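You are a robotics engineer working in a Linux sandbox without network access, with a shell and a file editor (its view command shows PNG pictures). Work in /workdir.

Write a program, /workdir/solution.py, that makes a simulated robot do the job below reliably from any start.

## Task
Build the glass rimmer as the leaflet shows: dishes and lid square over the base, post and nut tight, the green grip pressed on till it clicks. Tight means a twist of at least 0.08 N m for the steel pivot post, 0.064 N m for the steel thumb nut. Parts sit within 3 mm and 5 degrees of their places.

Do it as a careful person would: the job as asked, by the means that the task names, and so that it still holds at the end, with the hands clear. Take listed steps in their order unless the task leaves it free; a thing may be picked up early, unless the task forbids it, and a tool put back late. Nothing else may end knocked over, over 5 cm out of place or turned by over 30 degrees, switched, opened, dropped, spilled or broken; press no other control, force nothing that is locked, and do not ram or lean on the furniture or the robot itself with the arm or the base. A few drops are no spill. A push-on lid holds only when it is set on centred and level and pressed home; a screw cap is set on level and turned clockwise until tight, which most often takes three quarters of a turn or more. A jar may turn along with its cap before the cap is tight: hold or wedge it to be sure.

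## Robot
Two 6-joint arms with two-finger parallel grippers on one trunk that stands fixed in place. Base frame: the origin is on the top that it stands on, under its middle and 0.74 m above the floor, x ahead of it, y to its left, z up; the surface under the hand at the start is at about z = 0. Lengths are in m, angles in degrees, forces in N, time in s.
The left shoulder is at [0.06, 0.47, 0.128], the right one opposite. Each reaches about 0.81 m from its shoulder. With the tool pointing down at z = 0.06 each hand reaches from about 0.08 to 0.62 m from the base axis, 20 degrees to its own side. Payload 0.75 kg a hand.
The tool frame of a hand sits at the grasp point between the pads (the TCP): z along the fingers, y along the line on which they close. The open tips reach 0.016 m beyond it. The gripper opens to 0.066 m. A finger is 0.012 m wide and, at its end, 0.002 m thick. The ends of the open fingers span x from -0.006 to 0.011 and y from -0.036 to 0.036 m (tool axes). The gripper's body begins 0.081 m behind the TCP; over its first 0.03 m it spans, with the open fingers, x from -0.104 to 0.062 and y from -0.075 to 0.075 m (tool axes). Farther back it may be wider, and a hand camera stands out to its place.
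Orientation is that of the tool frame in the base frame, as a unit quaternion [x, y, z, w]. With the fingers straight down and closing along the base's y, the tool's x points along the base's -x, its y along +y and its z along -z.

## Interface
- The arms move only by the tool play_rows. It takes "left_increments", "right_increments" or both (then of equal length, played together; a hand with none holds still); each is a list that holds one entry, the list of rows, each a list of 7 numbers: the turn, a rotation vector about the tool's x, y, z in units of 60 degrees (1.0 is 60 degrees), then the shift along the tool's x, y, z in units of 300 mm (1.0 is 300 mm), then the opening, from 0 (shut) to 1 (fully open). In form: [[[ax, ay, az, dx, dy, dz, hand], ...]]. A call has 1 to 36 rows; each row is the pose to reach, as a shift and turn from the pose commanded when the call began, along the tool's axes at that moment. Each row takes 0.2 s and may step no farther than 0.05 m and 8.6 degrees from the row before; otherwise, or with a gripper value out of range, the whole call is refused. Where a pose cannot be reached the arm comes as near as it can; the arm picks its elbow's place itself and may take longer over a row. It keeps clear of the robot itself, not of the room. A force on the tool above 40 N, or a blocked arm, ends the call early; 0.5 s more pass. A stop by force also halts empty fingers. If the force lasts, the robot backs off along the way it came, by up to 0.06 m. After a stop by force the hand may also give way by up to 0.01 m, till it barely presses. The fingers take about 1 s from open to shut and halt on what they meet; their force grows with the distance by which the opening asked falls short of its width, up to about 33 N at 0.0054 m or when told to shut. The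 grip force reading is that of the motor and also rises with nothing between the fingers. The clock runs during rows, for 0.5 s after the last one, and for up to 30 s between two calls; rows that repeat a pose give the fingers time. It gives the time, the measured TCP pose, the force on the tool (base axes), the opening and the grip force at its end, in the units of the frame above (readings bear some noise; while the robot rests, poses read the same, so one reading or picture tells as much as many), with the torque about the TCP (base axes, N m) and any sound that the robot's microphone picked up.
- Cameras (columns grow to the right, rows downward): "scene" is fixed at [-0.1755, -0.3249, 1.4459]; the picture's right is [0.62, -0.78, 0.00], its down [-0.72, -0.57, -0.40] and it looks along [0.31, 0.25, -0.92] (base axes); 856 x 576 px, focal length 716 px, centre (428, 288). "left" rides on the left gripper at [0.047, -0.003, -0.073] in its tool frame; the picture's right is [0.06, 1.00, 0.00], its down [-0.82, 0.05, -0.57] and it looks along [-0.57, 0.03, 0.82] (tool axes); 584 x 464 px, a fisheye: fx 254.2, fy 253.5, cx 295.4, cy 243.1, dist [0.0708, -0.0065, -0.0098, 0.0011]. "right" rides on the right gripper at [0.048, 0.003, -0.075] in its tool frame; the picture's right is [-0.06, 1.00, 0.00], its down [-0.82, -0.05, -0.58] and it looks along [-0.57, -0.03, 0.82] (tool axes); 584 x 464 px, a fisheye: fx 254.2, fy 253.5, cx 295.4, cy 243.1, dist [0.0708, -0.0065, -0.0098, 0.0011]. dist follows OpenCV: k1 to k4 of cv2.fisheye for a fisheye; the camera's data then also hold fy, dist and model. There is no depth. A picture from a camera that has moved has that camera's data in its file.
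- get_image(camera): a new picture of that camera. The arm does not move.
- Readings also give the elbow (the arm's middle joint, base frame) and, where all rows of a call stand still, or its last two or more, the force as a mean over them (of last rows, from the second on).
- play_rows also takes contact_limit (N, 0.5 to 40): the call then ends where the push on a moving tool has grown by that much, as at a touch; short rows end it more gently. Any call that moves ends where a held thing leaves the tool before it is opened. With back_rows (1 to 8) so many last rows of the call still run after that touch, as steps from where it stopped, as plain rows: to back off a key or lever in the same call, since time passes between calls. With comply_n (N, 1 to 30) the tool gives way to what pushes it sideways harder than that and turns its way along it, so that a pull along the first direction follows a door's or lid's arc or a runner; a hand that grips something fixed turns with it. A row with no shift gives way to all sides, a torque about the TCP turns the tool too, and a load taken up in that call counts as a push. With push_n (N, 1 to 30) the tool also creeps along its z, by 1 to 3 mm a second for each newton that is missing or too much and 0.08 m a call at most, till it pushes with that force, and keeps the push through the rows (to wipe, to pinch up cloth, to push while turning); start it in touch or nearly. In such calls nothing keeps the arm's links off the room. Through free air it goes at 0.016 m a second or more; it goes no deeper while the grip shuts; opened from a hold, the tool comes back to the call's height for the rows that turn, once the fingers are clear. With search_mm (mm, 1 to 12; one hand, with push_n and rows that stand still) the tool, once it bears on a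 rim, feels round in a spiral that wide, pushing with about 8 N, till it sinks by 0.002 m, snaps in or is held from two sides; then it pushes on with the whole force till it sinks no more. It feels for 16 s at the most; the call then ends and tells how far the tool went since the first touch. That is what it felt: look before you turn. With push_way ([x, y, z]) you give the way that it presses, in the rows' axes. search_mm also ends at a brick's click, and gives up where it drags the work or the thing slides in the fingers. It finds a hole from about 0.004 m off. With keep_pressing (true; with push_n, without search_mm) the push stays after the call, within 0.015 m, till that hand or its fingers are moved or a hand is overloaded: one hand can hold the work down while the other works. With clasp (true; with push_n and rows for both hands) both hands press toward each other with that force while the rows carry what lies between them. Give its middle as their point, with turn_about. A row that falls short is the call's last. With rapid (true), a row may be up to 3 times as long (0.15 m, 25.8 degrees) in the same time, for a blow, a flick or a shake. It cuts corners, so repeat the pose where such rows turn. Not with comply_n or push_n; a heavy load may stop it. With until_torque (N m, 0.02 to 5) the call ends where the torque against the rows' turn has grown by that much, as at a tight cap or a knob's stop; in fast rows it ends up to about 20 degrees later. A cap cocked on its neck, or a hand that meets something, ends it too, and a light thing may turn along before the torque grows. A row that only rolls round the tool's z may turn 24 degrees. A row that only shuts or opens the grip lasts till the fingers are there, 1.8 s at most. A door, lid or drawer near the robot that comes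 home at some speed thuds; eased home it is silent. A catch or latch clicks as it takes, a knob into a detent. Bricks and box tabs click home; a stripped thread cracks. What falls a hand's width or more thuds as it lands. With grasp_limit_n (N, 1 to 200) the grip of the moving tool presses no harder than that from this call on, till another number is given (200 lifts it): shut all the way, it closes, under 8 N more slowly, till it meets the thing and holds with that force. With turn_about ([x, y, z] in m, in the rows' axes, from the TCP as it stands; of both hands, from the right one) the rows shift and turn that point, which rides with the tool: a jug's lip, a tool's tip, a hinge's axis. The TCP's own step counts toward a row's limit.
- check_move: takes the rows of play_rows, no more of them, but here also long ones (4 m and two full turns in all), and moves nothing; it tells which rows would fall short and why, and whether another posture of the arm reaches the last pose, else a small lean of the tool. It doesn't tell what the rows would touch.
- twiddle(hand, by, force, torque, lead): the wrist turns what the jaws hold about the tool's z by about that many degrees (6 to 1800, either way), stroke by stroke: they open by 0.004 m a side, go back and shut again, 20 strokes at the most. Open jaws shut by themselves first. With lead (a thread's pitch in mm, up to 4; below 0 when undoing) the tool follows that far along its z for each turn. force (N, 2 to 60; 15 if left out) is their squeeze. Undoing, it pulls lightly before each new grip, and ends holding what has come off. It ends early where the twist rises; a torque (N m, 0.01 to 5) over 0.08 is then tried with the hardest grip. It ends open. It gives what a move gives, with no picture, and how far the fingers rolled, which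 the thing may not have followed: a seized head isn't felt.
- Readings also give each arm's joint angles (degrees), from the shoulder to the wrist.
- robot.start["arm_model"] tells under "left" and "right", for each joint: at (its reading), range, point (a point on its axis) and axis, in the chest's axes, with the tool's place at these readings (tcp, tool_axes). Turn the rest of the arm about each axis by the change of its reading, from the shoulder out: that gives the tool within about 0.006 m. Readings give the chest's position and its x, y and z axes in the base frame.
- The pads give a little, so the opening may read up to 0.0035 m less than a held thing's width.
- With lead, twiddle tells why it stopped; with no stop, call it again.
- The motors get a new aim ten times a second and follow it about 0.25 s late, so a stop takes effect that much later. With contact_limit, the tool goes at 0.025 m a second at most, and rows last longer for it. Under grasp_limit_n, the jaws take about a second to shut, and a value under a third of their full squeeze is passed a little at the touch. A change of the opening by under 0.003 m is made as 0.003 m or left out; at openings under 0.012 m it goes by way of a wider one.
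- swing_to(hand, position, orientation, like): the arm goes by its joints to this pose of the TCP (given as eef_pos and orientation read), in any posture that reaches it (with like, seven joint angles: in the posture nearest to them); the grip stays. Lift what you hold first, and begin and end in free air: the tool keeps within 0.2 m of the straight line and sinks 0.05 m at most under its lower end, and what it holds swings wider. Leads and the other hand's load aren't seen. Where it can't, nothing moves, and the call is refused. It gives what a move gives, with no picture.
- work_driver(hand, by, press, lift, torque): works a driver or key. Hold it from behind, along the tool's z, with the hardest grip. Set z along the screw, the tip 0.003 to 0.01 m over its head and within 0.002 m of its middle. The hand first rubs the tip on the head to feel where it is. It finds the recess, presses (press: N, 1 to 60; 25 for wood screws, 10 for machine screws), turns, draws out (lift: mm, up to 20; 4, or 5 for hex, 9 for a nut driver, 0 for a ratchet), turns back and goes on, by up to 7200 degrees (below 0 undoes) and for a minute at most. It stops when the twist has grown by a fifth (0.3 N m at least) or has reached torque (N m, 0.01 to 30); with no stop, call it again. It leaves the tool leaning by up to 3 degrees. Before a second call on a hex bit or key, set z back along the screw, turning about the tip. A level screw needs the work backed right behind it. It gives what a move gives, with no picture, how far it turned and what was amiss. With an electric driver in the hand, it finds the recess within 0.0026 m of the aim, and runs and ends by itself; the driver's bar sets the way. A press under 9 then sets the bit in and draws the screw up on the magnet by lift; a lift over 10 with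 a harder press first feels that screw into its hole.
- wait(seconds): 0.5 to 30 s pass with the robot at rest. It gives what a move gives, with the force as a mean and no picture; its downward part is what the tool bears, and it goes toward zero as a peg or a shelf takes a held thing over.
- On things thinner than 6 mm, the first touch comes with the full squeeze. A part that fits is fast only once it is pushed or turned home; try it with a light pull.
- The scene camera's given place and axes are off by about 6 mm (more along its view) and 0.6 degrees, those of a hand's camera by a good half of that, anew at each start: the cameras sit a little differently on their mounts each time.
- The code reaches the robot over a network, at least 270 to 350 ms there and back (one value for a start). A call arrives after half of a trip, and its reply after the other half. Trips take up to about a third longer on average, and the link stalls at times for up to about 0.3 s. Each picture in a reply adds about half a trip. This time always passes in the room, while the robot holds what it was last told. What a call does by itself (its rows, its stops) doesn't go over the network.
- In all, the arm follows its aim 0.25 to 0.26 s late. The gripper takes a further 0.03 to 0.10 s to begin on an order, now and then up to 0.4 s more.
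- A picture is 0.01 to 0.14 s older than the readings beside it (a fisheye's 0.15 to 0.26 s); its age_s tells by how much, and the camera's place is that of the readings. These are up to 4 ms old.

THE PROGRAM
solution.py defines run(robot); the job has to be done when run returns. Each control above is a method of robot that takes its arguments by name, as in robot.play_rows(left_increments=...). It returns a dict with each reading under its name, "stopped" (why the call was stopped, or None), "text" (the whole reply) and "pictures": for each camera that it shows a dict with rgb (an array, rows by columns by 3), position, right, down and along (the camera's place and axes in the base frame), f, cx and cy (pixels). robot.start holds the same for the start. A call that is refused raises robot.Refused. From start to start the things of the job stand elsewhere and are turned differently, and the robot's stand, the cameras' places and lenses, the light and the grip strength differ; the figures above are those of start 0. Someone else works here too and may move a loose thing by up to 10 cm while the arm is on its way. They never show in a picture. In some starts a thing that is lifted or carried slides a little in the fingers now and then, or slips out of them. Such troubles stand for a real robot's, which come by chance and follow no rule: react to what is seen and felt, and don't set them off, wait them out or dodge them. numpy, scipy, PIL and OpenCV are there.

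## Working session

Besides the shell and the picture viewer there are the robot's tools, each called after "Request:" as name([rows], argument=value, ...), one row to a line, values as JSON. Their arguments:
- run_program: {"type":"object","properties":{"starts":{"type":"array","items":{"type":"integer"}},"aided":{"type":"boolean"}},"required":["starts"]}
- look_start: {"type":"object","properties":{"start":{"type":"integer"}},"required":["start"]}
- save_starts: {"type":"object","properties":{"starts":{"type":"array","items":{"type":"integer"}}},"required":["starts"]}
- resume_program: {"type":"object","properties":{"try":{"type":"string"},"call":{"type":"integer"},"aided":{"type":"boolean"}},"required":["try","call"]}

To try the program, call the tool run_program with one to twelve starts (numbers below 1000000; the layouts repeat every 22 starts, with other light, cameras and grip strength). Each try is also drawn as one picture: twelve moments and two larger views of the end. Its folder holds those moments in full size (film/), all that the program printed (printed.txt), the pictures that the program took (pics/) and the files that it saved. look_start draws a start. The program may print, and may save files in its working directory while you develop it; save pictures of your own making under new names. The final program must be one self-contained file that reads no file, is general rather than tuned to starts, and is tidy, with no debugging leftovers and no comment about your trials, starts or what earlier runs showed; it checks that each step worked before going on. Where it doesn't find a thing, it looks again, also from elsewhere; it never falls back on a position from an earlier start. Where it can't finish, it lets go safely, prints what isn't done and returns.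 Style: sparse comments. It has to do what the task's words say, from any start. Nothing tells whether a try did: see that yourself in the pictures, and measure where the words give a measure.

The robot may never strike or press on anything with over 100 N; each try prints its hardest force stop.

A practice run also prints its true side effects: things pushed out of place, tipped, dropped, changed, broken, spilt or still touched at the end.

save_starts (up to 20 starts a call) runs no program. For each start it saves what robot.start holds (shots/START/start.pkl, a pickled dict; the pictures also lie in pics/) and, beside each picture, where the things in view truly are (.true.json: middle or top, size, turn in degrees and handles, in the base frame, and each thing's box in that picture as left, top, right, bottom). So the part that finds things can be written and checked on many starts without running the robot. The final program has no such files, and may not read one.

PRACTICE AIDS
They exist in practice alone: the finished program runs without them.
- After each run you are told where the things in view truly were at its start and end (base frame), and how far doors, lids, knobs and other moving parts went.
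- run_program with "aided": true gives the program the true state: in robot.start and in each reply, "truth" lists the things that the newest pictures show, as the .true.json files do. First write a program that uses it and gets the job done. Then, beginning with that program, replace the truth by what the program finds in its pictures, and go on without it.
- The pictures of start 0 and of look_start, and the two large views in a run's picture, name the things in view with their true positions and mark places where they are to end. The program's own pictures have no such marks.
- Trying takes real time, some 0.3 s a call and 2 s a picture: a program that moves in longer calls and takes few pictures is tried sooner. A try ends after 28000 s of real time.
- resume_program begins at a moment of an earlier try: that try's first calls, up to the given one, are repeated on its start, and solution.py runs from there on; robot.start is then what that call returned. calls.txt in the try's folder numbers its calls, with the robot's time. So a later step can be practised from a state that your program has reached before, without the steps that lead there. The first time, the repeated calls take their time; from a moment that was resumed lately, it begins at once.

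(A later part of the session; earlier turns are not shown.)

```bash
cd /workdir && cat src/d_arm.py src/e_map.py src/f_find.py
```

```text
# ---------------------------------------------------------------- the arms

class Arm:
    """One soft arm. Poses are true ones: the readings, corrected by what the camera has shown."""

    def __init__(self, robot, side):
        self.robot, self.side = robot, side
        self.chain = Chain(robot.start, side)
        self.errors = np.zeros(16)
        self.sign = 1 if side == "left" else -1
        self.mount = self.nominal = self.held = None
        self.read(robot.start)
        self.command, self.grip = self.q.copy(), min(1.0, self.width / FULL)
        self.sag = np.array([-0.1, -0.6, -0.1, 0.5, 0, -0.2]) * DEG
        self.play = np.array([0.35, 0.7, 0.35, 0.15, 0.25, 0.25]) * DEG
        self.unsure = np.ones(6, bool)

    def read(self, reply):
        get = lambda key: reply[f"{self.side}_{key}"]
        self.reading = frame(Rotation.from_quat(get("orientation")).as_matrix(), get("eef_pos"))
        rough = np.array(get("joint angles"))[Chain.JOINTS] * DEG
        fine = self.chain.inverse(self.reading, rough)
        self.q = rough if fine is None or np.abs(fine - rough).max() > DEG else fine
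        self.width, self.force, self.reply = get("grip_width"), np.array(get("force")), reply

    def influence(self, q):
        """How offsets, bending under gravity and passing errors change each joint's angle."""
        T, J = self.chain.forward(q)
        moment = lambda back: -(J[2] + np.cross(J[3:].T, -back * T[:3, 2])[:, 2])
        hand, wrist = moment(0.1), moment(0.2)
        load = np.r_[0, (hand[1:3] + wrist[1:3]) / 2, hand[3:5], 0]
        return np.c_[np.eye(6), np.diag(load)[:, 1:5], np.eye(6)]

    def true_joints(self, q):
        return q + self.influence(q) @ self.errors

    def tool(self, q=None):
        return self.chain.forward(self.true_joints(self.q if q is None else q))[0]

    def solve(self, T, guess=None):
        """Joint readings that put the tool at T, or None."""
        if guess is None:
            out = T[:3, 3] - 0.2 * T[:3, 2] - self.chain.points[0]
            guess = np.array([np.arctan2(out[1], out[0]) * self.chain.axes[0][2], 0.2, 1.5, 0, 1.5, 0])
            guess[5] = rotvec(self.chain.forward(guess)[0][:3, :3].T @ T[:3, :3])[2] * self.chain.spin
            guess = self.chain.inverse(T, guess)
            if guess is None:
                return None
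            guess = wrap(guess)
        true = self.chain.inverse(T, guess)
        if true is None:
            return None
        q = true - self.influence(true - self.influence(true) @ self.errors) @ self.errors
        inside = (q > self.chain.limits[:, 0] + 3 * DEG).all() and (q < self.chain.limits[:, 1] - 3 * DEG).all()
        return q if inside and q[4] > 12 * DEG and abs(q[3]) < 80 * DEG else None

    def play_rows(self, rows, **options):
        self.read(self.robot.play_rows(**{f"{self.side}_increments": [rows]}, **options))
        if self.reply["stopped"] and "push_n" not in options:
            self.lose_command()
            raise Trouble(f"the {self.side} arm stopped: {self.reply['stopped']}")

    def send(self, commands, **options):
        """Plays joint commands as rows of the tool."""
        poses, last = [], self.command
        for c in commands:
            step = gap(self.chain.forward(last)[0], self.chain.forward(c)[0])
            n = int(max(norm(step[:3]) / 0.045, norm(step[3:]) / (8.2 * DEG))) + 1
            poses += [last + (c - last) * (k + 1) / n for k in range(n)]
            last = c
        for i in range(0, len(poses), 36):
            origin = inv(self.chain.forward(self.command)[0])
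            moves = [origin @ self.chain.forward(c)[0] for c in poses[i:i + 36]]
            self.play_rows([[float(v) for v in (*rotvec(D[:3, :3]) / DEG / 60, *D[:3, 3] / 0.3, self.grip)] for D in moves], **options)
            self.command = poses[i:i + 36][-1]

    def rolled(self):
        return self.command[5] * self.chain.spin

    def roll(self, angle):
        """Turns the last joint alone, clockwise as seen from above. Returns the torque against it."""
        turns = np.linspace(0, angle, int(abs(angle) / (23 * DEG)) + 2)[1:] / DEG / 60
        self.play_rows([[0, 0, float(a), 0, 0, 0, self.grip] for a in turns])
        self.command = self.command + np.eye(6)[5] * angle * self.chain.spin
        return self.reply[f"{self.side}_wrist_torque"][2]

    def lose_command(self):
        self.command = self.q.copy()
        self.unsure[:] = True

    def follow(self, path):
        """Leads each joint along the path by as much as its friction makes it trail."""
        lead, last, commands = self.command - self.q, self.q, []
        way, run = np.zeros(6), np.zeros(6)
        while len(commands) < len(path) or np.abs(wanted - lead).max() > 1e-4:
            q = path[min(len(commands), len(path) - 1)]
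            moving = np.abs(q - last) > 0.002 * DEG
            run = np.where(moving & (np.sign(q - last) != way), 0, run) + np.abs(q - last)
            way = np.where(moving, np.sign(q - last), way)
            wanted = np.where(way != 0, self.sag + way * self.play, lead)
            lead = lead + np.clip(wanted - lead, -0.35 * DEG, 0.35 * DEG)
            commands.append(q + lead)
            last = q
        before = self.q
        self.send(commands)
        return way * ((np.abs(self.q - before) > 0.15 * DEG) & (run > 0.15 * DEG))

    def learn(self, way):
        surprise = np.clip(self.command - self.q - self.sag - way * self.play, -2 * DEG, 2 * DEG) * np.abs(way)
        self.sag += surprise * np.where(self.unsure, 0.9, 0.4)
        self.play = np.clip(self.play + 0.15 * way * surprise * ~self.unsure, 0.05 * DEG, 1.1 * DEG)
        self.unsure &= way == 0

    def line(self, goal, speed, point=(0, 0, 0), begin=None):
        """Joint readings that take a point which rides with the tool to the goal, in an arc round the shoulder."""
        begin, end = self.q if begin is None else begin, self.solve(goal)
        if end is None:
            raise Trouble(f"the {self.side} arm can't reach {np.round(goal[:3, 3], 2)}")
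        a, b = (apply(T, point) - self.chain.points[0] for T in (self.tool(begin), goal))
        n = int(1.5 * max(norm(b - a) / (0.2 * speed), np.abs(end - begin).max() / (7.5 * DEG))) + 3
        a, b = (np.array([np.arctan2(p[1], p[0]), norm(p[:2]), p[2]]) for p in (a, b))
        path = []
        for t in (1 - np.cos(np.linspace(0, np.pi, n + 1)[1:-1])) / 2:
            guess, (angle, radius, z) = begin + t * (end - begin), a + t * (b - a)
            R = self.tool(guess)[:3, :3]
            q = self.solve(frame(R, self.chain.points[0] + heading(angle) * radius + EZ * z - R @ point), guess)
            path.append(guess if q is None else q)
        return path + [end]

    def move(self, goal, speed=0.2, point=(0, 0, 0)):
        for _ in range(3):
            way = self.follow(self.line(goal, speed, point))
            miss = gap(self.tool(), goal)
            if norm(miss[:3]) < 0.02 and norm(miss[3:]) < 6 * DEG:
                return self.learn(way)
            self.command = self.q + self.sag + way * self.play
            self.unsure[:] = True
        raise Trouble(f"the {self.side} arm doesn't get to {np.round(goal[:3, 3], 2)}")

    def rise(self, height, speed=0.06):
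        self.move(shifted(self.tool(), EZ * height), speed)

    def push(self, goal, speed=0.02):
        """Goes towards the goal, expecting that something may be in the way."""
        self.follow(self.line(goal, speed))

    def feel(self, force, width):
        """Presses down, feeling round for a hole. True if something clicked."""
        way = [float(v) for v in -self.tool()[2, :3]]
        self.play_rows([[0, 0, 0, 0, 0, 0, self.grip]] * 10, push_n=force, search_mm=width, push_way=way)
        self.lose_command()
        return any(line.startswith("heard") and ("snap" in line or "click" in line) for line in self.reply["text"].split("\n"))

    def settle(self, goal, across=0.0007, height=0.0015, lean=0.8 * DEG, point=(0, 0, 0)):
        """Closes the last millimetres, moving as few joints as will do, since each one sticks and slips."""
        scale = np.array([across, across, height, lean, lean, lean])
        jitter = np.array([0.05, 0.15, 0.2, 0.2, 0.15, 0.2]) * DEG
        creep = np.zeros(6)
        for _ in range(8):
            T, J = self.chain.forward(self.true_joints(self.q))
            L = lever(T[:3, :3] @ point) / scale[:, None]
            miss, J = L @ gap(T, goal), L @ J
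            if max(norm(miss[:2]), abs(miss[2]), norm(miss[3:5]), abs(miss[5])) < 1:
                return True
            plans = []
            for code in range(1, 64):
                use = np.array([code >> j & 1 for j in range(6)], bool)
                step = np.zeros(6)
                step[use] = np.linalg.lstsq(J[:, use], miss, rcond=None)[0]
                plans.append((norm(miss - J @ step) ** 2 + norm(J[:, use] * jitter[use]) ** 2, code, step))
            step = min(plans)[2]
            way, before = np.sign(step), self.q
            lead = self.sag + way * (self.play - 0.05 * DEG)
            held = self.command - self.q
            lead = np.where((creep == way) & (way * (held - lead) > -np.abs(step)), held - 0.5 * step + way * 0.05 * DEG, lead)
            target = np.where(way != 0, self.q + step + lead, self.command)
            n = int(np.clip(np.abs(target - self.command).max() / (0.3 * DEG), 2, 8))
            begin = self.command
            self.send([begin + (target - begin) * np.sin(np.pi / 2 * (k + 1) / n) for k in range(n)])
            moved = way * (self.q - before) > 0.1 * DEG
            creep = way * ~moved
            self.learn(way * moved)
        return False

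    def open(self, width):
        if abs(width - self.grip * FULL) > 0.001:
            self.grip = float(np.clip(width / FULL, 0, 1))
            self.send([self.command] * int(2 + 5 * abs(width - self.width) / FULL))

    def shut(self, force=200, width=0.0):
        self.grip = width / FULL
        self.send([self.command] * 4, grasp_limit_n=force)

    def picture(self):
        return self.robot.get_image(camera=self.side)["pictures"][self.side]


# ---------------------------------------------------------------- where things are

class Map:
    """A Kalman filter over the errors of both arms and the poses of the parts."""

    PASSING = np.array([0.1, 0.1, 0.15, 0.25, 0.25, 0.25]) * DEG

    def __init__(self, arms, parts):
        self.arms, self.parts = arms, parts
        for i, arm in enumerate(arms):
            arm.slot = np.arange(19) + 19 * i
        for i, part in enumerate(parts):
            part.slot = np.arange(6) + 19 * len(arms) + 6 * i
        doubt = np.r_[np.array([1.3, 1.2, 1, 2.5, 2, 2.8]) * DEG, [0.03] * 4, self.PASSING, [0.3 * DEG] * 3]
        self.P = np.diag(np.r_[np.tile(doubt, len(arms)), np.ones(6 * len(parts))] ** 2)
        self.last = {a.side: a.q for a in arms}

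    def fit_mount(self, arm, picture):
        """Finds how the camera sits on the hand from the outline of the open fingers."""
        shot, shape = Shot(picture), finger_shape(arm.width)
        shot.pose = inv(arm.reading) @ shot.pose
        moves = np.pad(lattice((0.012, 0.0015), (0.009, 0.0015), (0.015, 0.0015)), ((0, 0), (0, 3)))
        rough = frame(None, moves[sweep(shot, shape, np.eye(4), moves, 2).argmax(), :3])
        fit = search(shot, shape, rough, np.diag([0.003] * 3 + [0.004] * 3) ** 2)
        arm.nominal, arm.mount = shot.pose, inv(fit.pose) @ shot.pose
        return fit.score > 0.75

    def shoot(self, arm):
        for _ in range(4):
            shot, before = Shot(arm.picture()), arm.reading
            arm.reading = shot.pose @ inv(arm.nominal)
            moved = gap(before, arm.reading)
            if norm(moved[:3]) < 0.0006 and norm(moved[3:]) < 0.25 * DEG:
                break
        q = arm.chain.inverse(arm.reading, arm.q)
        arm.q = arm.q if q is None else q
        kept = 0.98 * np.exp(-norm(arm.q - self.last[arm.side]) / (120 * DEG))
        self.last[arm.side], i = arm.q, arm.slot[10:16]
        arm.errors[10:] *= kept
        self.P[i] *= kept
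        self.P[:, i] *= kept
        self.P[i, i] += (1 - kept ** 2) * self.PASSING ** 2
        shot.arm, shot.pose = arm, arm.tool() @ arm.mount
        shot.hidden = gripper_mask(shot, arm.tool(), arm.width)
        if arm.held:
            arm.held.pose = arm.tool() @ arm.held.hold
        return shot

    def put(self, part, pose, doubt, fitted=False):
        """Starts a part's estimate afresh. A fitted part rides with the base, and its doubt is relative to that."""
        self.carry(part, pose)
        part.lost, part.fitted = False, fitted
        self.P[part.slot], self.P[:, part.slot] = 0, 0
        self.loosen(part, doubt)

    def carry(self, part, pose):
        for other in self.parts:
            if other.fitted and part is self.parts[0]:
                other.pose = pose @ inv(part.pose) @ other.pose
        part.pose = pose

    def loosen(self, part, doubt):
        self.P[np.ix_(part.slot, part.slot)] += doubt

    def link(self, arm, part):
        """How each unknown moves the part as the arm's camera sees it."""
        point, base = part.pose[:3, 3], self.parts[0]
        T, J = arm.chain.forward(arm.true_joints(arm.q))
        mount = np.vstack([np.cross(T[:3, :3].T, T[:3, 3] - apply(T, TIP)).T, T[:3, :3]])
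        H = np.zeros((6, len(self.P)))
        H[:, arm.slot] = -lever(point - T[:3, 3]) @ np.c_[J @ arm.influence(arm.q), mount]
        H[:, part.slot] = np.eye(6)
        if part.fitted:
            H[:, base.slot] = lever(point - base.pose[:3, 3])
        return H

    def doubt(self, arm, part):
        H = self.link(arm, part)
        return 1.5 * H @ self.P @ H.T + doubts(0.001, 0.001, DEG, DEG)

    def absorb(self, shot, part, fit):
        """Takes in a fit of the part. Edges are never quite true, least of all for a small thing's distance."""
        H = self.link(shot.arm, part)
        ray = fit.pose[:3, 3] - shot.pose[:3, 3]
        size = max(part.radius, 0.3 * part.height)
        floor = np.diag([0.0002] * 3 + [0.0035 * norm(ray) / size] * 3) ** 2
        floor[:3, :3] += np.outer(ray, ray) * (0.4 * norm(ray) / (size * shot.focal[0])) ** 2
        soften = np.linalg.inv(np.eye(6) + fit.information @ floor)
        information = soften @ fit.information
        evidence = soften @ (fit.information @ gap(part.pose, fit.pose) + fit.pull)
        gain = self.P @ H.T @ np.linalg.inv(np.eye(6) + information @ H @ self.P @ H.T)
        self.P = self.P - gain @ information @ H @ self.P
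        self.P = (self.P + self.P.T) / 2
        self.shift(gain @ evidence)
        shot.pose = shot.arm.tool() @ shot.arm.mount
        if shot.arm.held:
            shot.arm.held.pose = shot.arm.tool() @ shot.arm.held.hold

    def shift(self, step):
        for arm in self.arms:
            d = step[arm.slot]
            arm.errors += d[:16]
            arm.mount = turned(arm.mount, d[16:], TIP)
        for part in self.parts:
            if part.pose is not None:
                self.carry(part, nudged(part.pose, step[part.slot]))


# ---------------------------------------------------------------- finding parts in a picture

GOOD, FAIR = 0.47, 0.42


def search(shot, shape, T, doubt, blockers=(), starts=2):
    """Tries the shape all over the range of doubt round T and refines the best guesses."""
    spread, axes = np.linalg.eigh(doubt[:3, :3])
    pixel = norm(T[:3, 3] - shot.pose[:3, 3]) / shot.focal[0]
    reach = np.clip(3 * np.sqrt(spread), 1e-5, 0.03)
    step = max(2.5 * pixel, (reach.prod() / 250) ** (1 / 3))
    moves = lattice(*[(r, step) if r > step / 2 else (0, 1) for r in reach]) @ axes.T
    support = sweep(shot, shape, T, np.pad(moves, ((0, 0), (0, 3))), float(np.clip(round(0.7 * step / pixel), 2, 5)), blockers)
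    fits = []
    for _ in range(starts):
        i = support.argmax()
        if support[i] >= 0:
            fits.append(refine(shot, shape, shifted(T, moves[i]), doubt, T, blockers, 2, (2.5, 1.4, 0.8)))
            support[np.linalg.norm(moves - moves[i], axis=1) < max(1.5 * step, 6 * pixel)] = -1
    fit = max(fits, key=lambda f: f.worth)
    if shape.lug and doubt[5, 5] > (2 * DEG) ** 2:
        spins = lattice((min(np.pi, 3 * doubt[5, 5] ** 0.5), 2 * DEG)) * fit.pose[:3, 2]
        best = spins[sweep(shot, shape.lug, fit.pose, np.c_[0 * spins, spins], 2, blockers).argmax()]
        fits = fit, refine(shot, shape, nudged(fit.pose, np.r_[0, 0, 0, best]), doubt, T, blockers, 2, (2.5, 1.4, 0.8))
        fit = max(fits, key=lambda f: f.worth)
    fit = refine(shot, shape, fit.pose, doubt, T, blockers, 1.2)
    return refine(shot, shape, fit.pose, doubt, T, blockers)


def has_colour(shot, part, T):
    uv = shot.project(apply(T, part.core))
    uv = uv[shot.sees(uv)]
    if len(uv) < 6:
        return False
    r, g, b = np.median(sample(shot.rgb, uv), axis=0) + 4.0
    usual = np.median(shot.rgb[::8, ::8].mean(2)[shot.hidden[::8, ::8] == 0]) + 4
    values = np.log(r / g), np.log(g / b), (r + g + b) / 3 / usual
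    return all(low <= v <= high for v, (low, high) in zip(values, COLOURS[part.colour]))


def round_spots(shot, z, radii, step, blur):
    """Pixels at the middles of round outlines of these radii, seen as from straight above level z."""
    eye = shot.pose[:3, 3]
    reach = 1.3 * (eye[2] - z) + radii[-1]
    x, y = (np.arange(max(low, c - reach), min(high, c + reach), step) for c, (low, high) in zip(eye, AREA))
    if min(len(x), len(y)) < 20:
        return []
    uv = shot.project(np.stack(np.broadcast_arrays(x[:, None], y[None], z), -1))
    flat, seen = sample(shot.smooth(0.6), uv), cv2.erode(shot.sees(uv).astype(np.float32), np.ones((3, 3)))
    slope = cv2.Sobel(flat, -1, 0, 1, scale=0.25) + 1j * cv2.Sobel(flat, -1, 1, 0, scale=0.25)
    field = (slope ** 2).sum(2)
    field *= seen / (np.abs(field) + 80)
    n = int((radii[-1] + 2 * blur) / step)
    offset = np.arange(-n, n + 1)[:, None] + 1j * np.arange(-n, n + 1)
    gather = lambda image, kernel: cv2.filter2D(image.astype(np.float32), -1, kernel.astype(np.float32), borderType=0)
    best = np.zeros(seen.shape, np.float32)
    for radius in radii:
        ring = np.exp(-0.5 * ((np.abs(offset) * step - radius) / blur) ** 2)
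        ring /= ring.sum()
        twice = ring * np.exp(2j * np.angle(offset))
        along = gather(field.real, twice.real) + gather(field.imag, twice.imag)
        best = np.maximum(best, along / np.maximum(gather(seen, ring), 0.75))
    peaks = (best > 0.1) & (best == ndimage.maximum_filter(best, int(1.2 * radii[0] / step)))
    return list(uv[peaks][np.argsort(-best[peaks])][:14])


def postures(part):
    """The ways in which a part may lie: flat, leaning on something, on its side or on its head."""
    leans = [] if not part.small else [(90, 24)] if part.kind == "post" else [(28, 8), (52, 10), (88, 12)]
    leans += [(180, 1)] * (part.kind in ("nut", "grip"))
    return [np.eye(3)] + [rot(heading(2 * np.pi * k / n) * tilt * DEG) for tilt, n in leans for k in range(n)]


def recognise(shot, part, uv, ground, blockers=(), thorough=False):
    """Credible fits of the part with its middle at about that pixel, the best first."""
    def resting(R):
        lift = part.middle[2] * abs(R[2, 2]) + 0.9 * part.radius * norm(R[:2, 2])
        return frame(R, shot.on_level(uv, ground - 0.005 * norm(R[:2, 2]) + lift) - R @ part.middle)

    def best_shift(T):
        moves = np.pad(lattice((0.005, 0.0017), (0.005, 0.0017)), ((0, 0), (0, 4)))
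        support = sweep(shot, part.shape, T, moves, 1.5, blockers)
        return support.max(), shifted(T, moves[support.argmax(), :3])

    def fitted(T, tilt):
        return search(shot, part.shape, T, doubts(0.003, 0.005, tilt, 2 if part.eyed else tilt), blockers, 1)

    def credible(fit):
        closed = not part.small or closure(shot, part.shape, fit.pose, blockers) > (0.17 if part.kind == "post" else 0.24)
        return fit.score > GOOD and fit.seen > 0.55 and closed and has_colour(shot, part, fit.pose)

    flat, *others = map(resting, postures(part))
    if not has_colour(shot, part, flat):
        return []
    fits = [fitted(best_shift(flat)[1], 2.5 * DEG)]
    fits[0].worth += 0.04
    if thorough or not credible(fits[0]):
        fits += [fitted(T, 9 * DEG) for _, T in sorted(map(best_shift, others), key=lambda t: -t[0])[:5 if thorough else 2]]
    return sorted(filter(credible, fits), key=lambda f: -f.worth)
```

```bash
cd /workdir && cat src/g_plan.py
```

```text
# ---------------------------------------------------------------- keeping clear

FINGER = np.array([(0.003, 0.002, 0.012, 0.004), (0.002, 0.005, 0.001, 0.007), (0, 0.01, -0.018, 0.013),
                   (-0.003, 0.016, -0.05, 0.021)])
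BODY = np.array([(0.048, 0, -0.085, 0.022), (0, 0.058, -0.097, 0.02), (0, -0.058, -0.097, 0.02), (0, 0.025, -0.1, 0.025),
                 (0, -0.025, -0.1, 0.025), (-0.05, 0, -0.11, 0.028), (-0.097, 0, -0.115, 0.032), (0, 0, -0.15, 0.045),
                 (0, 0, -0.2, 0.045)])
ARM_FOOT = np.array([(0, 0, z, 0.068) for z in (0.03, 0.08, 0.13)]
                    + [(*(heading(a) * 0.095), 0.01) for a in np.arange(24) * 15 * DEG])


def placed(T, balls):
    return np.c_[apply(T, balls[:, :3]), balls[:, 3]]


def hand_balls(width):
    finger = FINGER + (0, width / 2, 0, 0)
    return np.vstack([BODY, finger, finger * (1, -1, 1, 1)])


def apart(a, b):
    return float((cdist(a[:, :3], b[:, :3]) - a[:, 3:] - b[:, 3]).min())


def room(balls):
    """Distance to the side wall, the back wall, the leaflet's stand and the robot's own pole."""
    x, y, z, r = balls.T
    leaflet = np.maximum(0.88 * (0.51 + 0.55 * z - x), 0.15 - y)
    return float((np.min([AREA[1][1] - y, 0.67 - x, leaflet, np.hypot(x, y) - 0.045], axis=0) - r).min())


class Planner:
    """Chooses poses and ways that keep the hands and their loads clear of everything."""

    def __init__(self, arms, parts):
        self.arms, self.parts = arms, parts

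    def obstacles(self, arm, ignore=(), margin=0.0):
        balls = [placed(upright(a.chain.points[0] * (1, 1, 0)), ARM_FOOT) for a in self.arms]
        balls += [placed(p.pose, p.balls) + (0, 0, 0, margin) for p in self.parts if not p.lost and p not in ignore]
        return np.vstack(balls)

    def clearance(self, arm, q, obstacles, width, load=None):
        T = arm.tool(q)
        hand = placed(T, hand_balls(width))
        floor = (hand[:len(BODY), 2] - BODY[:, 3]).min() - 0.012
        reach = heading(q[0] * arm.chain.axes[0][2]) * np.sin(q[1]) + EZ * np.cos(q[1])
        balls = np.vstack([hand, np.r_[arm.chain.points[1] + 0.3 * reach, 0.05]] + ([] if load is None else [placed(T, load)]))
        return min(floor, room(balls), apart(balls, obstacles))

    def strain(self, arm, T, obstacles, width, load=None):
        """How awkward a pose is. Infinite if it is out of reach or touches something."""
        q = arm.solve(T)
        free = -1 if q is None else self.clearance(arm, q, obstacles, width, load)
        if free < 0:
            return np.inf
        beyond = lambda value, limit, scale: max(0, (value - limit * DEG) / (scale * DEG)) ** 2
        joints = beyond(abs(q[5]), 130, 30) + beyond(q[2], 125, 20) + beyond(-q[2], -45, 20) + beyond(-q[4], -35, 15)
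        lean = np.pi - tilt_of(T)
        return 3 * max(0, 1 - free / 0.02) ** 2 + (lean / (30 * DEG)) ** 2 + joints + 3 * norm(T[:3, 3] - arm.chain.points[0])

    def near(self, point):
        return [a for a in self.arms if norm((point - a.chain.points[0])[:2]) < 0.66]

    def hub(self, arm):
        return down((0.32, 0.3 * arm.sign, 0.21))

    def route(self, arm, goal):
        """Poses that lead up, across and down to the goal, no higher than need be."""
        held = arm.held
        load = placed(held.hold, held.balls) if held else None
        balls = np.vstack([hand_balls(arm.width)] + ([load] if held else []))
        obstacles = self.obstacles(arm, [held], 0.015)

        def raised(T, level):
            for U in (T, down(T[:3, 3], hand_yaw(T))):
                U = shifted(U, EZ * max(0, level - (placed(U, balls) @ (0, 0, 1, -1)).min()))
                if arm.solve(U) is not None:
                    return U
            return T

        def least(poses):
            legs = [arm.line(b, 0.4, begin=arm.solve(a)) for a, b in zip(poses, poses[1:])]
            return min(self.clearance(arm, q, obstacles, arm.width, load) for leg in legs for q in leg)

        best, hub = (-np.inf, [goal]), self.hub(arm)[:3, 3]
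        for level in (0.055, 0.095, 0.14)[2 * self.parts[1].lost:]:
            a, b = raised(arm.tool(), level), raised(goal, level)
            for way in ([a, b], [a] + [raised(down(hub, hand_yaw(T)), level) for T in (a, b)] + [b])[:1 + (level > 0.1)]:
                if all(arm.solve(T) is not None for T in way):
                    best = max(best, (least(way), way + [goal]), key=lambda option: option[0])
                    if best[0] > -0.002:
                        return best[1]
        return best[1]

    def viewpoint(self, part, yaw=None, arms=None):
        """An arm and a pose from which its camera sees the part from close by."""
        point, options = apply(part.pose, part.middle), []
        height = max(point[2] + (0.06 if part.small else 0.085), (placed(part.pose, part.balls) @ (0, 0, 1, 1)).max() + 0.04)
        for arm in arms or self.near(point):
            obstacles = self.obstacles(arm, margin=0.01)
            wanted = hand_yaw(arm.tool()) if yaw is None else yaw
            for turn, lean, up in product(np.arange(-5, 7) * 30 * DEG, (0, -20 * DEG, 20 * DEG), (0, 0.05)):
                T = down(point, wanted + turn, lean) @ frame(None, (0.01, 0, point[2] - height - up))
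                cost = self.strain(arm, T, obstacles, FULL) + (0.3 if yaw is None else 2) * turn ** 2 + 20 * up
                options.append((cost, arm, T))
        return cheapest(options, f"no view of the {part.name}")

    def grasp(self, part):
        """An arm and a way for it to take the part, if at all possible one in which it can be fitted."""
        options = []
        for arm in self.near(part.pose[:3, 3]):
            obstacles = self.obstacles(arm, [part] + [p for p in self.parts if p.fitted and on_axis(part, self.parts[0])])
            for way in grasps(part):
                cost = way.cost + self.strain(arm, way.tool(part), obstacles, way.opening)
                if cost < np.inf:
                    options.append((cost + self.strain(arm, way.tool(part, 0.05), obstacles, way.opening), arm, way))
        return cheapest(options, f"no way to take the {part.name}")

    def rest(self, arm):
        """A tool pose that sets the held part on a free place: upright if the hand can do that, else on its side."""
        part, options = arm.held, []
        obstacles, load = self.obstacles(arm, [part], 0.012), placed(part.hold, part.balls)
        level = np.arctan2(-part.hold[0, 2], -part.hold[2, 2])
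        for yaw, tip in product(np.arange(12) * 30 * DEG, (0, 1, -1) if part.small else (0,)):
            T = down((0, 0, 0), yaw, level + tip * np.pi / 2)
            pose = T @ part.hold
            for x, y in product((0.44, 0.4, 0.48, 0.3, 0.2), (0, 0.05, 0.1, -0.08)) if T[2, 2] < -0.2 else ():
                at = np.array([x, y * arm.sign, 0.0005])
                U = shifted(T, at - (pose[0, 3], pose[1, 3], lowest(part, pose)))
                facing = pose[:3, 2 if tip else 0] @ unit(arm.chain.points[0] - at)
                cost = 30 * abs(tip) + 3 * (1 - facing) * bool(tip or part.eyed) + 6 * abs(y)
                options.append((cost + self.strain(arm, U, obstacles, 0.045, load), U))
        return cheapest(options, f"no place to set the {part.name} down")[0]

    def drag(self, base, goal):
        """An arm and a way to take the base by its wall and slide it to the goal."""
        options = []
        for arm, way in product(self.arms, grasps(base)):
            obstacles, ends = self.obstacles(arm, [base]), (base.pose @ way.local, goal @ way.local)
            cost = sum(self.strain(arm, T, obstacles, way.opening) for T in ends)
            if cost < np.inf:
                hold, begin = inv(way.local), arm.solve(ends[0])
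                path = arm.line(ends[1], 1, hold[:3, 3], begin)
                free = min(self.clearance(arm, q, obstacles, 0.01, placed(hold, base.balls)) for q in path[::2])
                options.append((cost + abs(path[-1][5] - begin[5]) + 500 * max(0, 0.01 - free), arm, way))
        return cheapest(options, "no way to slide the base")

    def prop(self, arm, base):
        """A tool pose with the shut fingers on the base's floor, leaning away from the post."""
        obstacles, options = self.obstacles(arm, [base]), []
        for turn, lean in product(np.arange(5) * 15, (35, 30)):
            T = down(apply(base.pose, (-0.007, 0, 0.007)), yaw_of(base.pose) + np.pi + turn * DEG * arm.sign, -lean * DEG)
            T = T @ frame(None, -TIP)
            options.append((self.strain(arm, T, obstacles, 0) + abs(turn - 45) / 15 + (35 - lean) / 2, T))
        return cheapest(options, "no way to hold the base")[0]


def lowest(part, pose):
    return apply(pose, part.shape.edges[:, :3])[:, 2].min()


def cheapest(options, complaint):
    best = min(options, key=lambda option: option[0], default=(np.inf,))
    if best[0] == np.inf:
        raise Trouble(complaint)
    return best[1:]


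def on_axis(part, base):
    point = apply(part.pose, PIVOT * part.eyed)
    return norm((point - apply(base.pose, PIVOT))[:2]) < 0.01


class Grasp:
    """The fingers close over a point of the part, which lies so deep between them and is that thick."""

    def __init__(self, point, yaw, bite, thickness, lean=0.0, direct=True):
        self.local = down(point, yaw, lean) @ frame(None, (-0.002, 0, bite - TIP[2]))
        self.point, self.thickness, self.opening = point, thickness, thickness + 0.018
        self.direct, self.cost = direct, (lean / (20 * DEG)) ** 2 if direct else 30 + abs(lean)

    def tool(self, part, back=0.0):
        T = part.pose @ self.local
        short = lowest(part, part.pose) + 0.001 - apply(T, BLADE[:2])[:, 2].min()
        return T @ frame(None, (0, 0, -back - max(0, short) / max(0.5, -T[2, 2])))


def grasps(part):
    up = part.pose[2, :3]
    round_about = np.arctan2(up[1], up[0]) * part.small + np.arange(24) * 15 * DEG
    walls = lambda r, z, bite, thickness, direct: [
        Grasp(heading(a) * r + EZ * z, a + side, bite, thickness, 0, direct)
        for a in round_about[2:-1] for side in (np.pi / 2, -np.pi / 2)]
    if part.kind == "sponge":
        return walls(0.039, 0.014, 0.0045, 0.026, True)
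    if part.eyed:
        ring = [Grasp(PIVOT + EZ * 0.005, np.pi, 0.0035, 2 * EYE)] * (part.kind != "base")
        if part.kind == "lid":
            return ring + [Grasp(EZ * 0.012, a, 0.006, 0.0216, 0, False) for a in round_about]
        return ring + walls(0.0586, part.height - 0.005, 0.008, 0.004, False)
    z, bite, thickness = WAISTS[part.kind]
    ways = [Grasp(EZ * z, a, bite + 0.003 * abs(np.sin(lean)), thickness, lean, abs(lean) < 21 * DEG)
            for a in round_about for lean in np.arange(-18, 18) * 10 * DEG]
    upward = lambda way: up @ way.local[:3, :3]
    return [w for w in ways if abs(upward(w)[1]) < 0.15 and upward(w)[2] < -np.cos((25 if up[2] > 0.98 else 52) * DEG)]


WAISTS = {"spacer": (0.006, 0.003, 0.026), "nut": (0.0105, 0.004, 0.03), "grip": (0.013, 0.006, 0.028),
          "post": (0.078, 0.009, 0.014)}
```

```bash
cd /workdir && cat src/h_hands.py
```

```text
# ---------------------------------------------------------------- looking, taking and setting down

# Hand places (y mirrored for the right arm) and headings from which the cameras cover the table.
STATIONS = [((0.27, 0.06, 0.18), 0), ((0.36, 0.28, 0.18), -100), ((0.38, 0.3, 0.18), 20), ((0.35, 0.35, 0.18), 140),
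            ((0.26, 0.2, 0.18), 160), ((0.42, 0.08, 0.18), -20), ((0.24, 0.08, 0.18), -120)]
NUDGE = doubts(0.008, 0, 0, 9 * DEG)


class Hands:
    """What both arms can do with a loose part."""

    def __init__(self, robot):
        self.robot = robot
        self.arms = [Arm(robot, side) for side in ("left", "right")]
        self.parts = rimmer_parts()
        self.base, self.post, self.lid = self.parts[0], self.parts[1], self.parts[9]
        self.map, self.plan = Map(self.arms, self.parts), Planner(self.arms, self.parts)
        self.propping = None

    def go(self, arm, goal):
        for T in self.plan.route(arm, goal):
            d = gap(arm.tool(), T)
            if norm(d[:3]) > 0.004 or norm(d[3:]) > 2 * DEG:
                arm.move(T, 0.2 if norm(d[:2]) > 0.05 else 0.1)

    def park(self, arm):
        if norm(gap(arm.tool(), self.plan.hub(arm))[:3]) > 0.03:
            self.go(arm, self.plan.hub(arm))

    def travel(self, arm, goal):
        for other in self.arms:
            if other not in (arm, self.propping):
                self.park(other)
        self.go(arm, goal)

    def blockers(self, part):
        close = lambda p: part.lost or norm((p.pose - part.pose)[:2, 3]) < 0.16
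        return [(p.shape, p.pose) for p in self.parts if p is not part and not p.lost and close(p)]

    def track(self, shot, part):
        """Corrects the map by the part's outline. False if the picture doesn't show it near its place."""
        blockers, doubt = self.blockers(part), self.map.doubt(shot.arm, part)
        fit = search(shot, part.shape, part.pose, doubt, blockers)
        if (fit.score < GOOD or fit.worth < fit.score - 0.03) and not (part.fitted and part.small):
            wider = search(shot, part.shape, part.pose, doubt + NUDGE, blockers)
            if wider.score > max(GOOD, fit.score + 0.04) and wider.seen > 0.25:
                self.map.loosen(self.base if part.fitted else part, NUDGE)
                fit = wider
        if fit.score > FAIR:
            self.map.absorb(shot, part, fit)
        return fit.score > FAIR

    def refit(self, shot):
        """Finds how the held part lies in the fingers, in which it may have slid."""
        part, tool = shot.arm.held, shot.arm.tool()
        axes = lever(part.pose[:3, 3] - apply(tool, TIP)) @ np.kron(np.eye(2), tool[:3, :3])
        firm, slid = (search(shot, part.shape, part.pose, axes @ np.diag(np.square(d)) @ axes.T, self.blockers(part))
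                      for d in ((0.001, 0.0004, 0.001, 0.01, 0.02, 0.02), (0.004, 0.001, 0.004, 0.04, 0.15, 0.1)))
        fit = slid if slid.score > firm.score + 0.04 else firm
        if fit.score > FAIR:
            part.pose, part.hold = fit.pose, inv(tool) @ fit.pose
        elif fit.score < 0.25 or not has_colour(shot, part, part.pose):
            self.lose(shot.arm)
            raise Trouble(f"the {part.name} is no longer in the fingers")

    def look(self, arm, *parts, refit=True):
        """Takes a picture and follows these parts in it. True if it shows the first one."""
        shot = self.map.shoot(arm)
        if arm.held and refit:
            self.refit(shot)
        return all([self.track(shot, part) for part in parts][:1])

    def note(self, shot, part, fit):
        """Enters a newly recognised part in the map."""
        at, flat = fit.pose[:3, 3], tilt_of(fit.pose) < 11 * DEG
        if part is self.base:
            self.map.put(part, upright(at * (1, 1, 0), yaw_of(fit.pose)), doubts(0.03, 0.0002, 0.002, 0.3))
        elif part.small and flat:
            self.map.put(part, upright(at), doubts(0.03, 0.004, 0.5 * DEG, 0.5 * DEG))
        else:
            self.map.put(part, fit.pose, doubts(0.03, 0.004, (6 if part.small else 3) * DEG, 6 * DEG))
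        self.map.absorb(shot, part, fit)

    def scan(self, shot):
        """Searches a picture for all parts whose places aren't known."""
        for small, settings in ((False, (0.026, (0.052, 0.056, 0.06), 0.002, 0.002)), (True, (0.02, (0.012, 0.0145), 0.001, 0.0015))):
            for uv in round_spots(shot, *settings):
                wanted = {p.name: p for p in self.parts if p.small == small and p.lost}
                if wanted and not self.taken(shot, uv, small):
                    rivals = {self.base.name: self.base, self.lid.name: self.lid} if not small else {}
                    fits = [(fit.worth, fit, p) for p in {**rivals, **wanted}.values()
                            for fit in recognise(shot, p, uv, 0 if p is self.base else 0.008)[:1]]
                    _, fit, part = max(fits, key=lambda f: f[0], default=(0, None, None))
                    if part and part.lost and room(placed(fit.pose, part.balls)) > -0.02:
                        self.note(shot, part, fit)

    def taken(self, shot, uv, small):
        known = [placed(p.pose, p.balls if small else np.array([(0, 0, 0.01, 0.03 * (not p.small))])) for p in self.parts if not p.lost]
        balls = np.vstack(known + [np.zeros(4)])
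        miss = np.linalg.norm(np.cross(balls[:, :3] - shot.pose[:3, 3], shot.rays(uv)), axis=1)
        return (miss < balls[:, 3] + 0.005 * small).any()

    def survey(self, arm, station):
        (x, y, z), yaw = station
        arm.open(FULL)
        self.travel(arm, down((x, y * arm.sign, z), yaw * DEG * arm.sign))
        shot = self.map.shoot(arm)
        for part in self.parts:
            if not (part.lost or part.small or part.fitted) and norm((part.pose - shot.pose)[:2, 3]) < 0.2:
                self.track(shot, part)
        self.scan(shot)

    def find(self, part):
        """Looks from one station after another, beginning near where the part was last seen."""
        last = HOME if part.pose is None else part.pose
        distance = lambda arm, station: norm(np.multiply(station[0][:2], (1, arm.sign)) - last[:2, 3])
        for arm, station in sorted(product(self.arms, STATIONS), key=lambda option: distance(*option)):
            if not part.lost:
                return
            self.survey(arm, station)
        if part.lost:
            raise Trouble(f"the {part.name} is nowhere to be seen")

    def inspect(self, part):
        """Makes sure from close by where and how the part lies, and searches for it if it is gone."""
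        for _ in range(4):
            self.find(part)
            arm, T = self.plan.viewpoint(part)
            shot, fits = self.close_up(arm, T, part)
            if part.small and (not fits or tilt_of(fits[0].pose) > 11 * DEG):
                first = shot
                shot, more = self.close_up(*self.plan.viewpoint(part, hand_yaw(T) + np.pi, [arm]), part)
                again = lambda picture, fit: search(picture, part.shape, fit.pose, doubts(0.002, 0.002, 4 * DEG, 4 * DEG), self.blockers(part), 1)
                both = [(f, again(first, f)) for f in more] + [(again(shot, f), f) for f in fits]
                both = [pair for pair in both if pair[0].score > FAIR]
                merit = lambda pair: pair[0].score + pair[1].score + 0.05 * (tilt_of(pair[0].pose) < 11 * DEG)
                fits = [pair[0] for pair in sorted(both, key=merit, reverse=True)]
            if fits:
                return self.note(shot, part, fits[0])
            part.lost = True
            self.scan(shot)
        raise Trouble(f"the {part.name} can't be made out")

    def close_up(self, arm, T, part):
        arm.open(FULL)
        self.travel(arm, T)
        shot = self.map.shoot(arm)
        uv, ground = shot.project(apply(part.pose, part.middle)), lowest(part, part.pose)
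        radii, step = ((0.012, 0.0145), 0.001) if part.small else ((part.radius,), 0.002)
        level = apply(part.pose, part.middle)[2]
        off = lambda spot: norm(shot.on_level(spot, level) - shot.on_level(uv, level))
        for spot in [s for s in round_spots(shot, level, radii, step, 0.002) if off(s) < 0.02][:1] + [uv]:
            fits = recognise(shot, part, spot, ground, self.blockers(part), True)
            if fits:
                break
        return shot, fits

    def align(self, arm, aim, marks, within=0.001, point=(0, 0, 0), refit=True):
        """Takes the tool to a pose that depends on what the camera sees, till it is there."""
        for _ in range(4):
            if norm(gap(arm.tool(), aim())[:3]) > 0.005:
                arm.move(aim(), 0.05)
            arm.settle(aim(), within, point=point)
            if not self.look(arm, *marks, refit=refit):
                raise Trouble(f"the {marks[0].name} isn't where it was")
            miss = apply(aim(), point) - apply(arm.tool(), point)
            if norm(miss[:2]) < 1.4 * within and abs(miss[2]) < 0.002:
                return

    def take(self, arm, part, way):
        arm.open(max(way.opening, 0.04))
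        self.travel(arm, way.tool(part, 0.05))
        if not self.look(arm, part):
            raise Trouble(f"the {part.name} isn't where it was")
        arm.open(way.opening)
        arm.move(way.tool(part, 0.02), 0.06)
        self.look(arm, part)
        self.align(arm, lambda: way.tool(part), [part])
        soft = part.kind == "sponge"
        arm.shut(width=0.0225 * soft)
        if not soft and not way.thickness - 0.005 < arm.width < way.thickness + 0.002:
            raise Trouble(f"the fingers missed the {part.name}")
        arm.held, part.hold = part, inv(arm.tool()) @ part.pose
        part.hold[1, 3] -= apply(part.hold, way.point)[1]

    def pick(self, part):
        """Lifts the part. If it can't be taken the way it is to be fitted, it is first set down elsewhere."""
        for _ in range(4):
            arm, way = self.plan.grasp(part)
            self.take(arm, part, way)
            self.look(arm)
            arm.rise(0.03, 0.04)
            self.look(arm)
            if way.direct:
                return arm
            self.set_down(arm)
            self.inspect(part)
        raise Trouble(f"the {part.name} won't lie so that it can be taken")

    def set_down(self, arm):
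        T = self.plan.rest(arm)
        self.travel(arm, shifted(T, EZ * 0.025))
        self.look(arm)
        T = shifted(arm.tool(), -EZ * lowest(arm.held, arm.held.pose))
        arm.push(T, 0.03)
        arm.push(shifted(T, EZ * (T[2, 3] - arm.tool()[2, 3])))
        self.let_go(arm, 0.018)
        self.withdraw(arm)

    def let_go(self, arm, slack):
        part, arm.held = arm.held, None
        self.map.put(part, arm.tool() @ part.hold, doubts(0.002, 0.002, 0.02, 0.04))
        arm.open(arm.width + slack)

    def withdraw(self, arm, by=0.04):
        arm.move(arm.tool() @ frame(None, (0, 0, -by)), 0.06)

    def lose(self, arm):
        arm.held.pose, arm.held.lost = arm.tool() @ arm.held.hold, True
        arm.held = None
```

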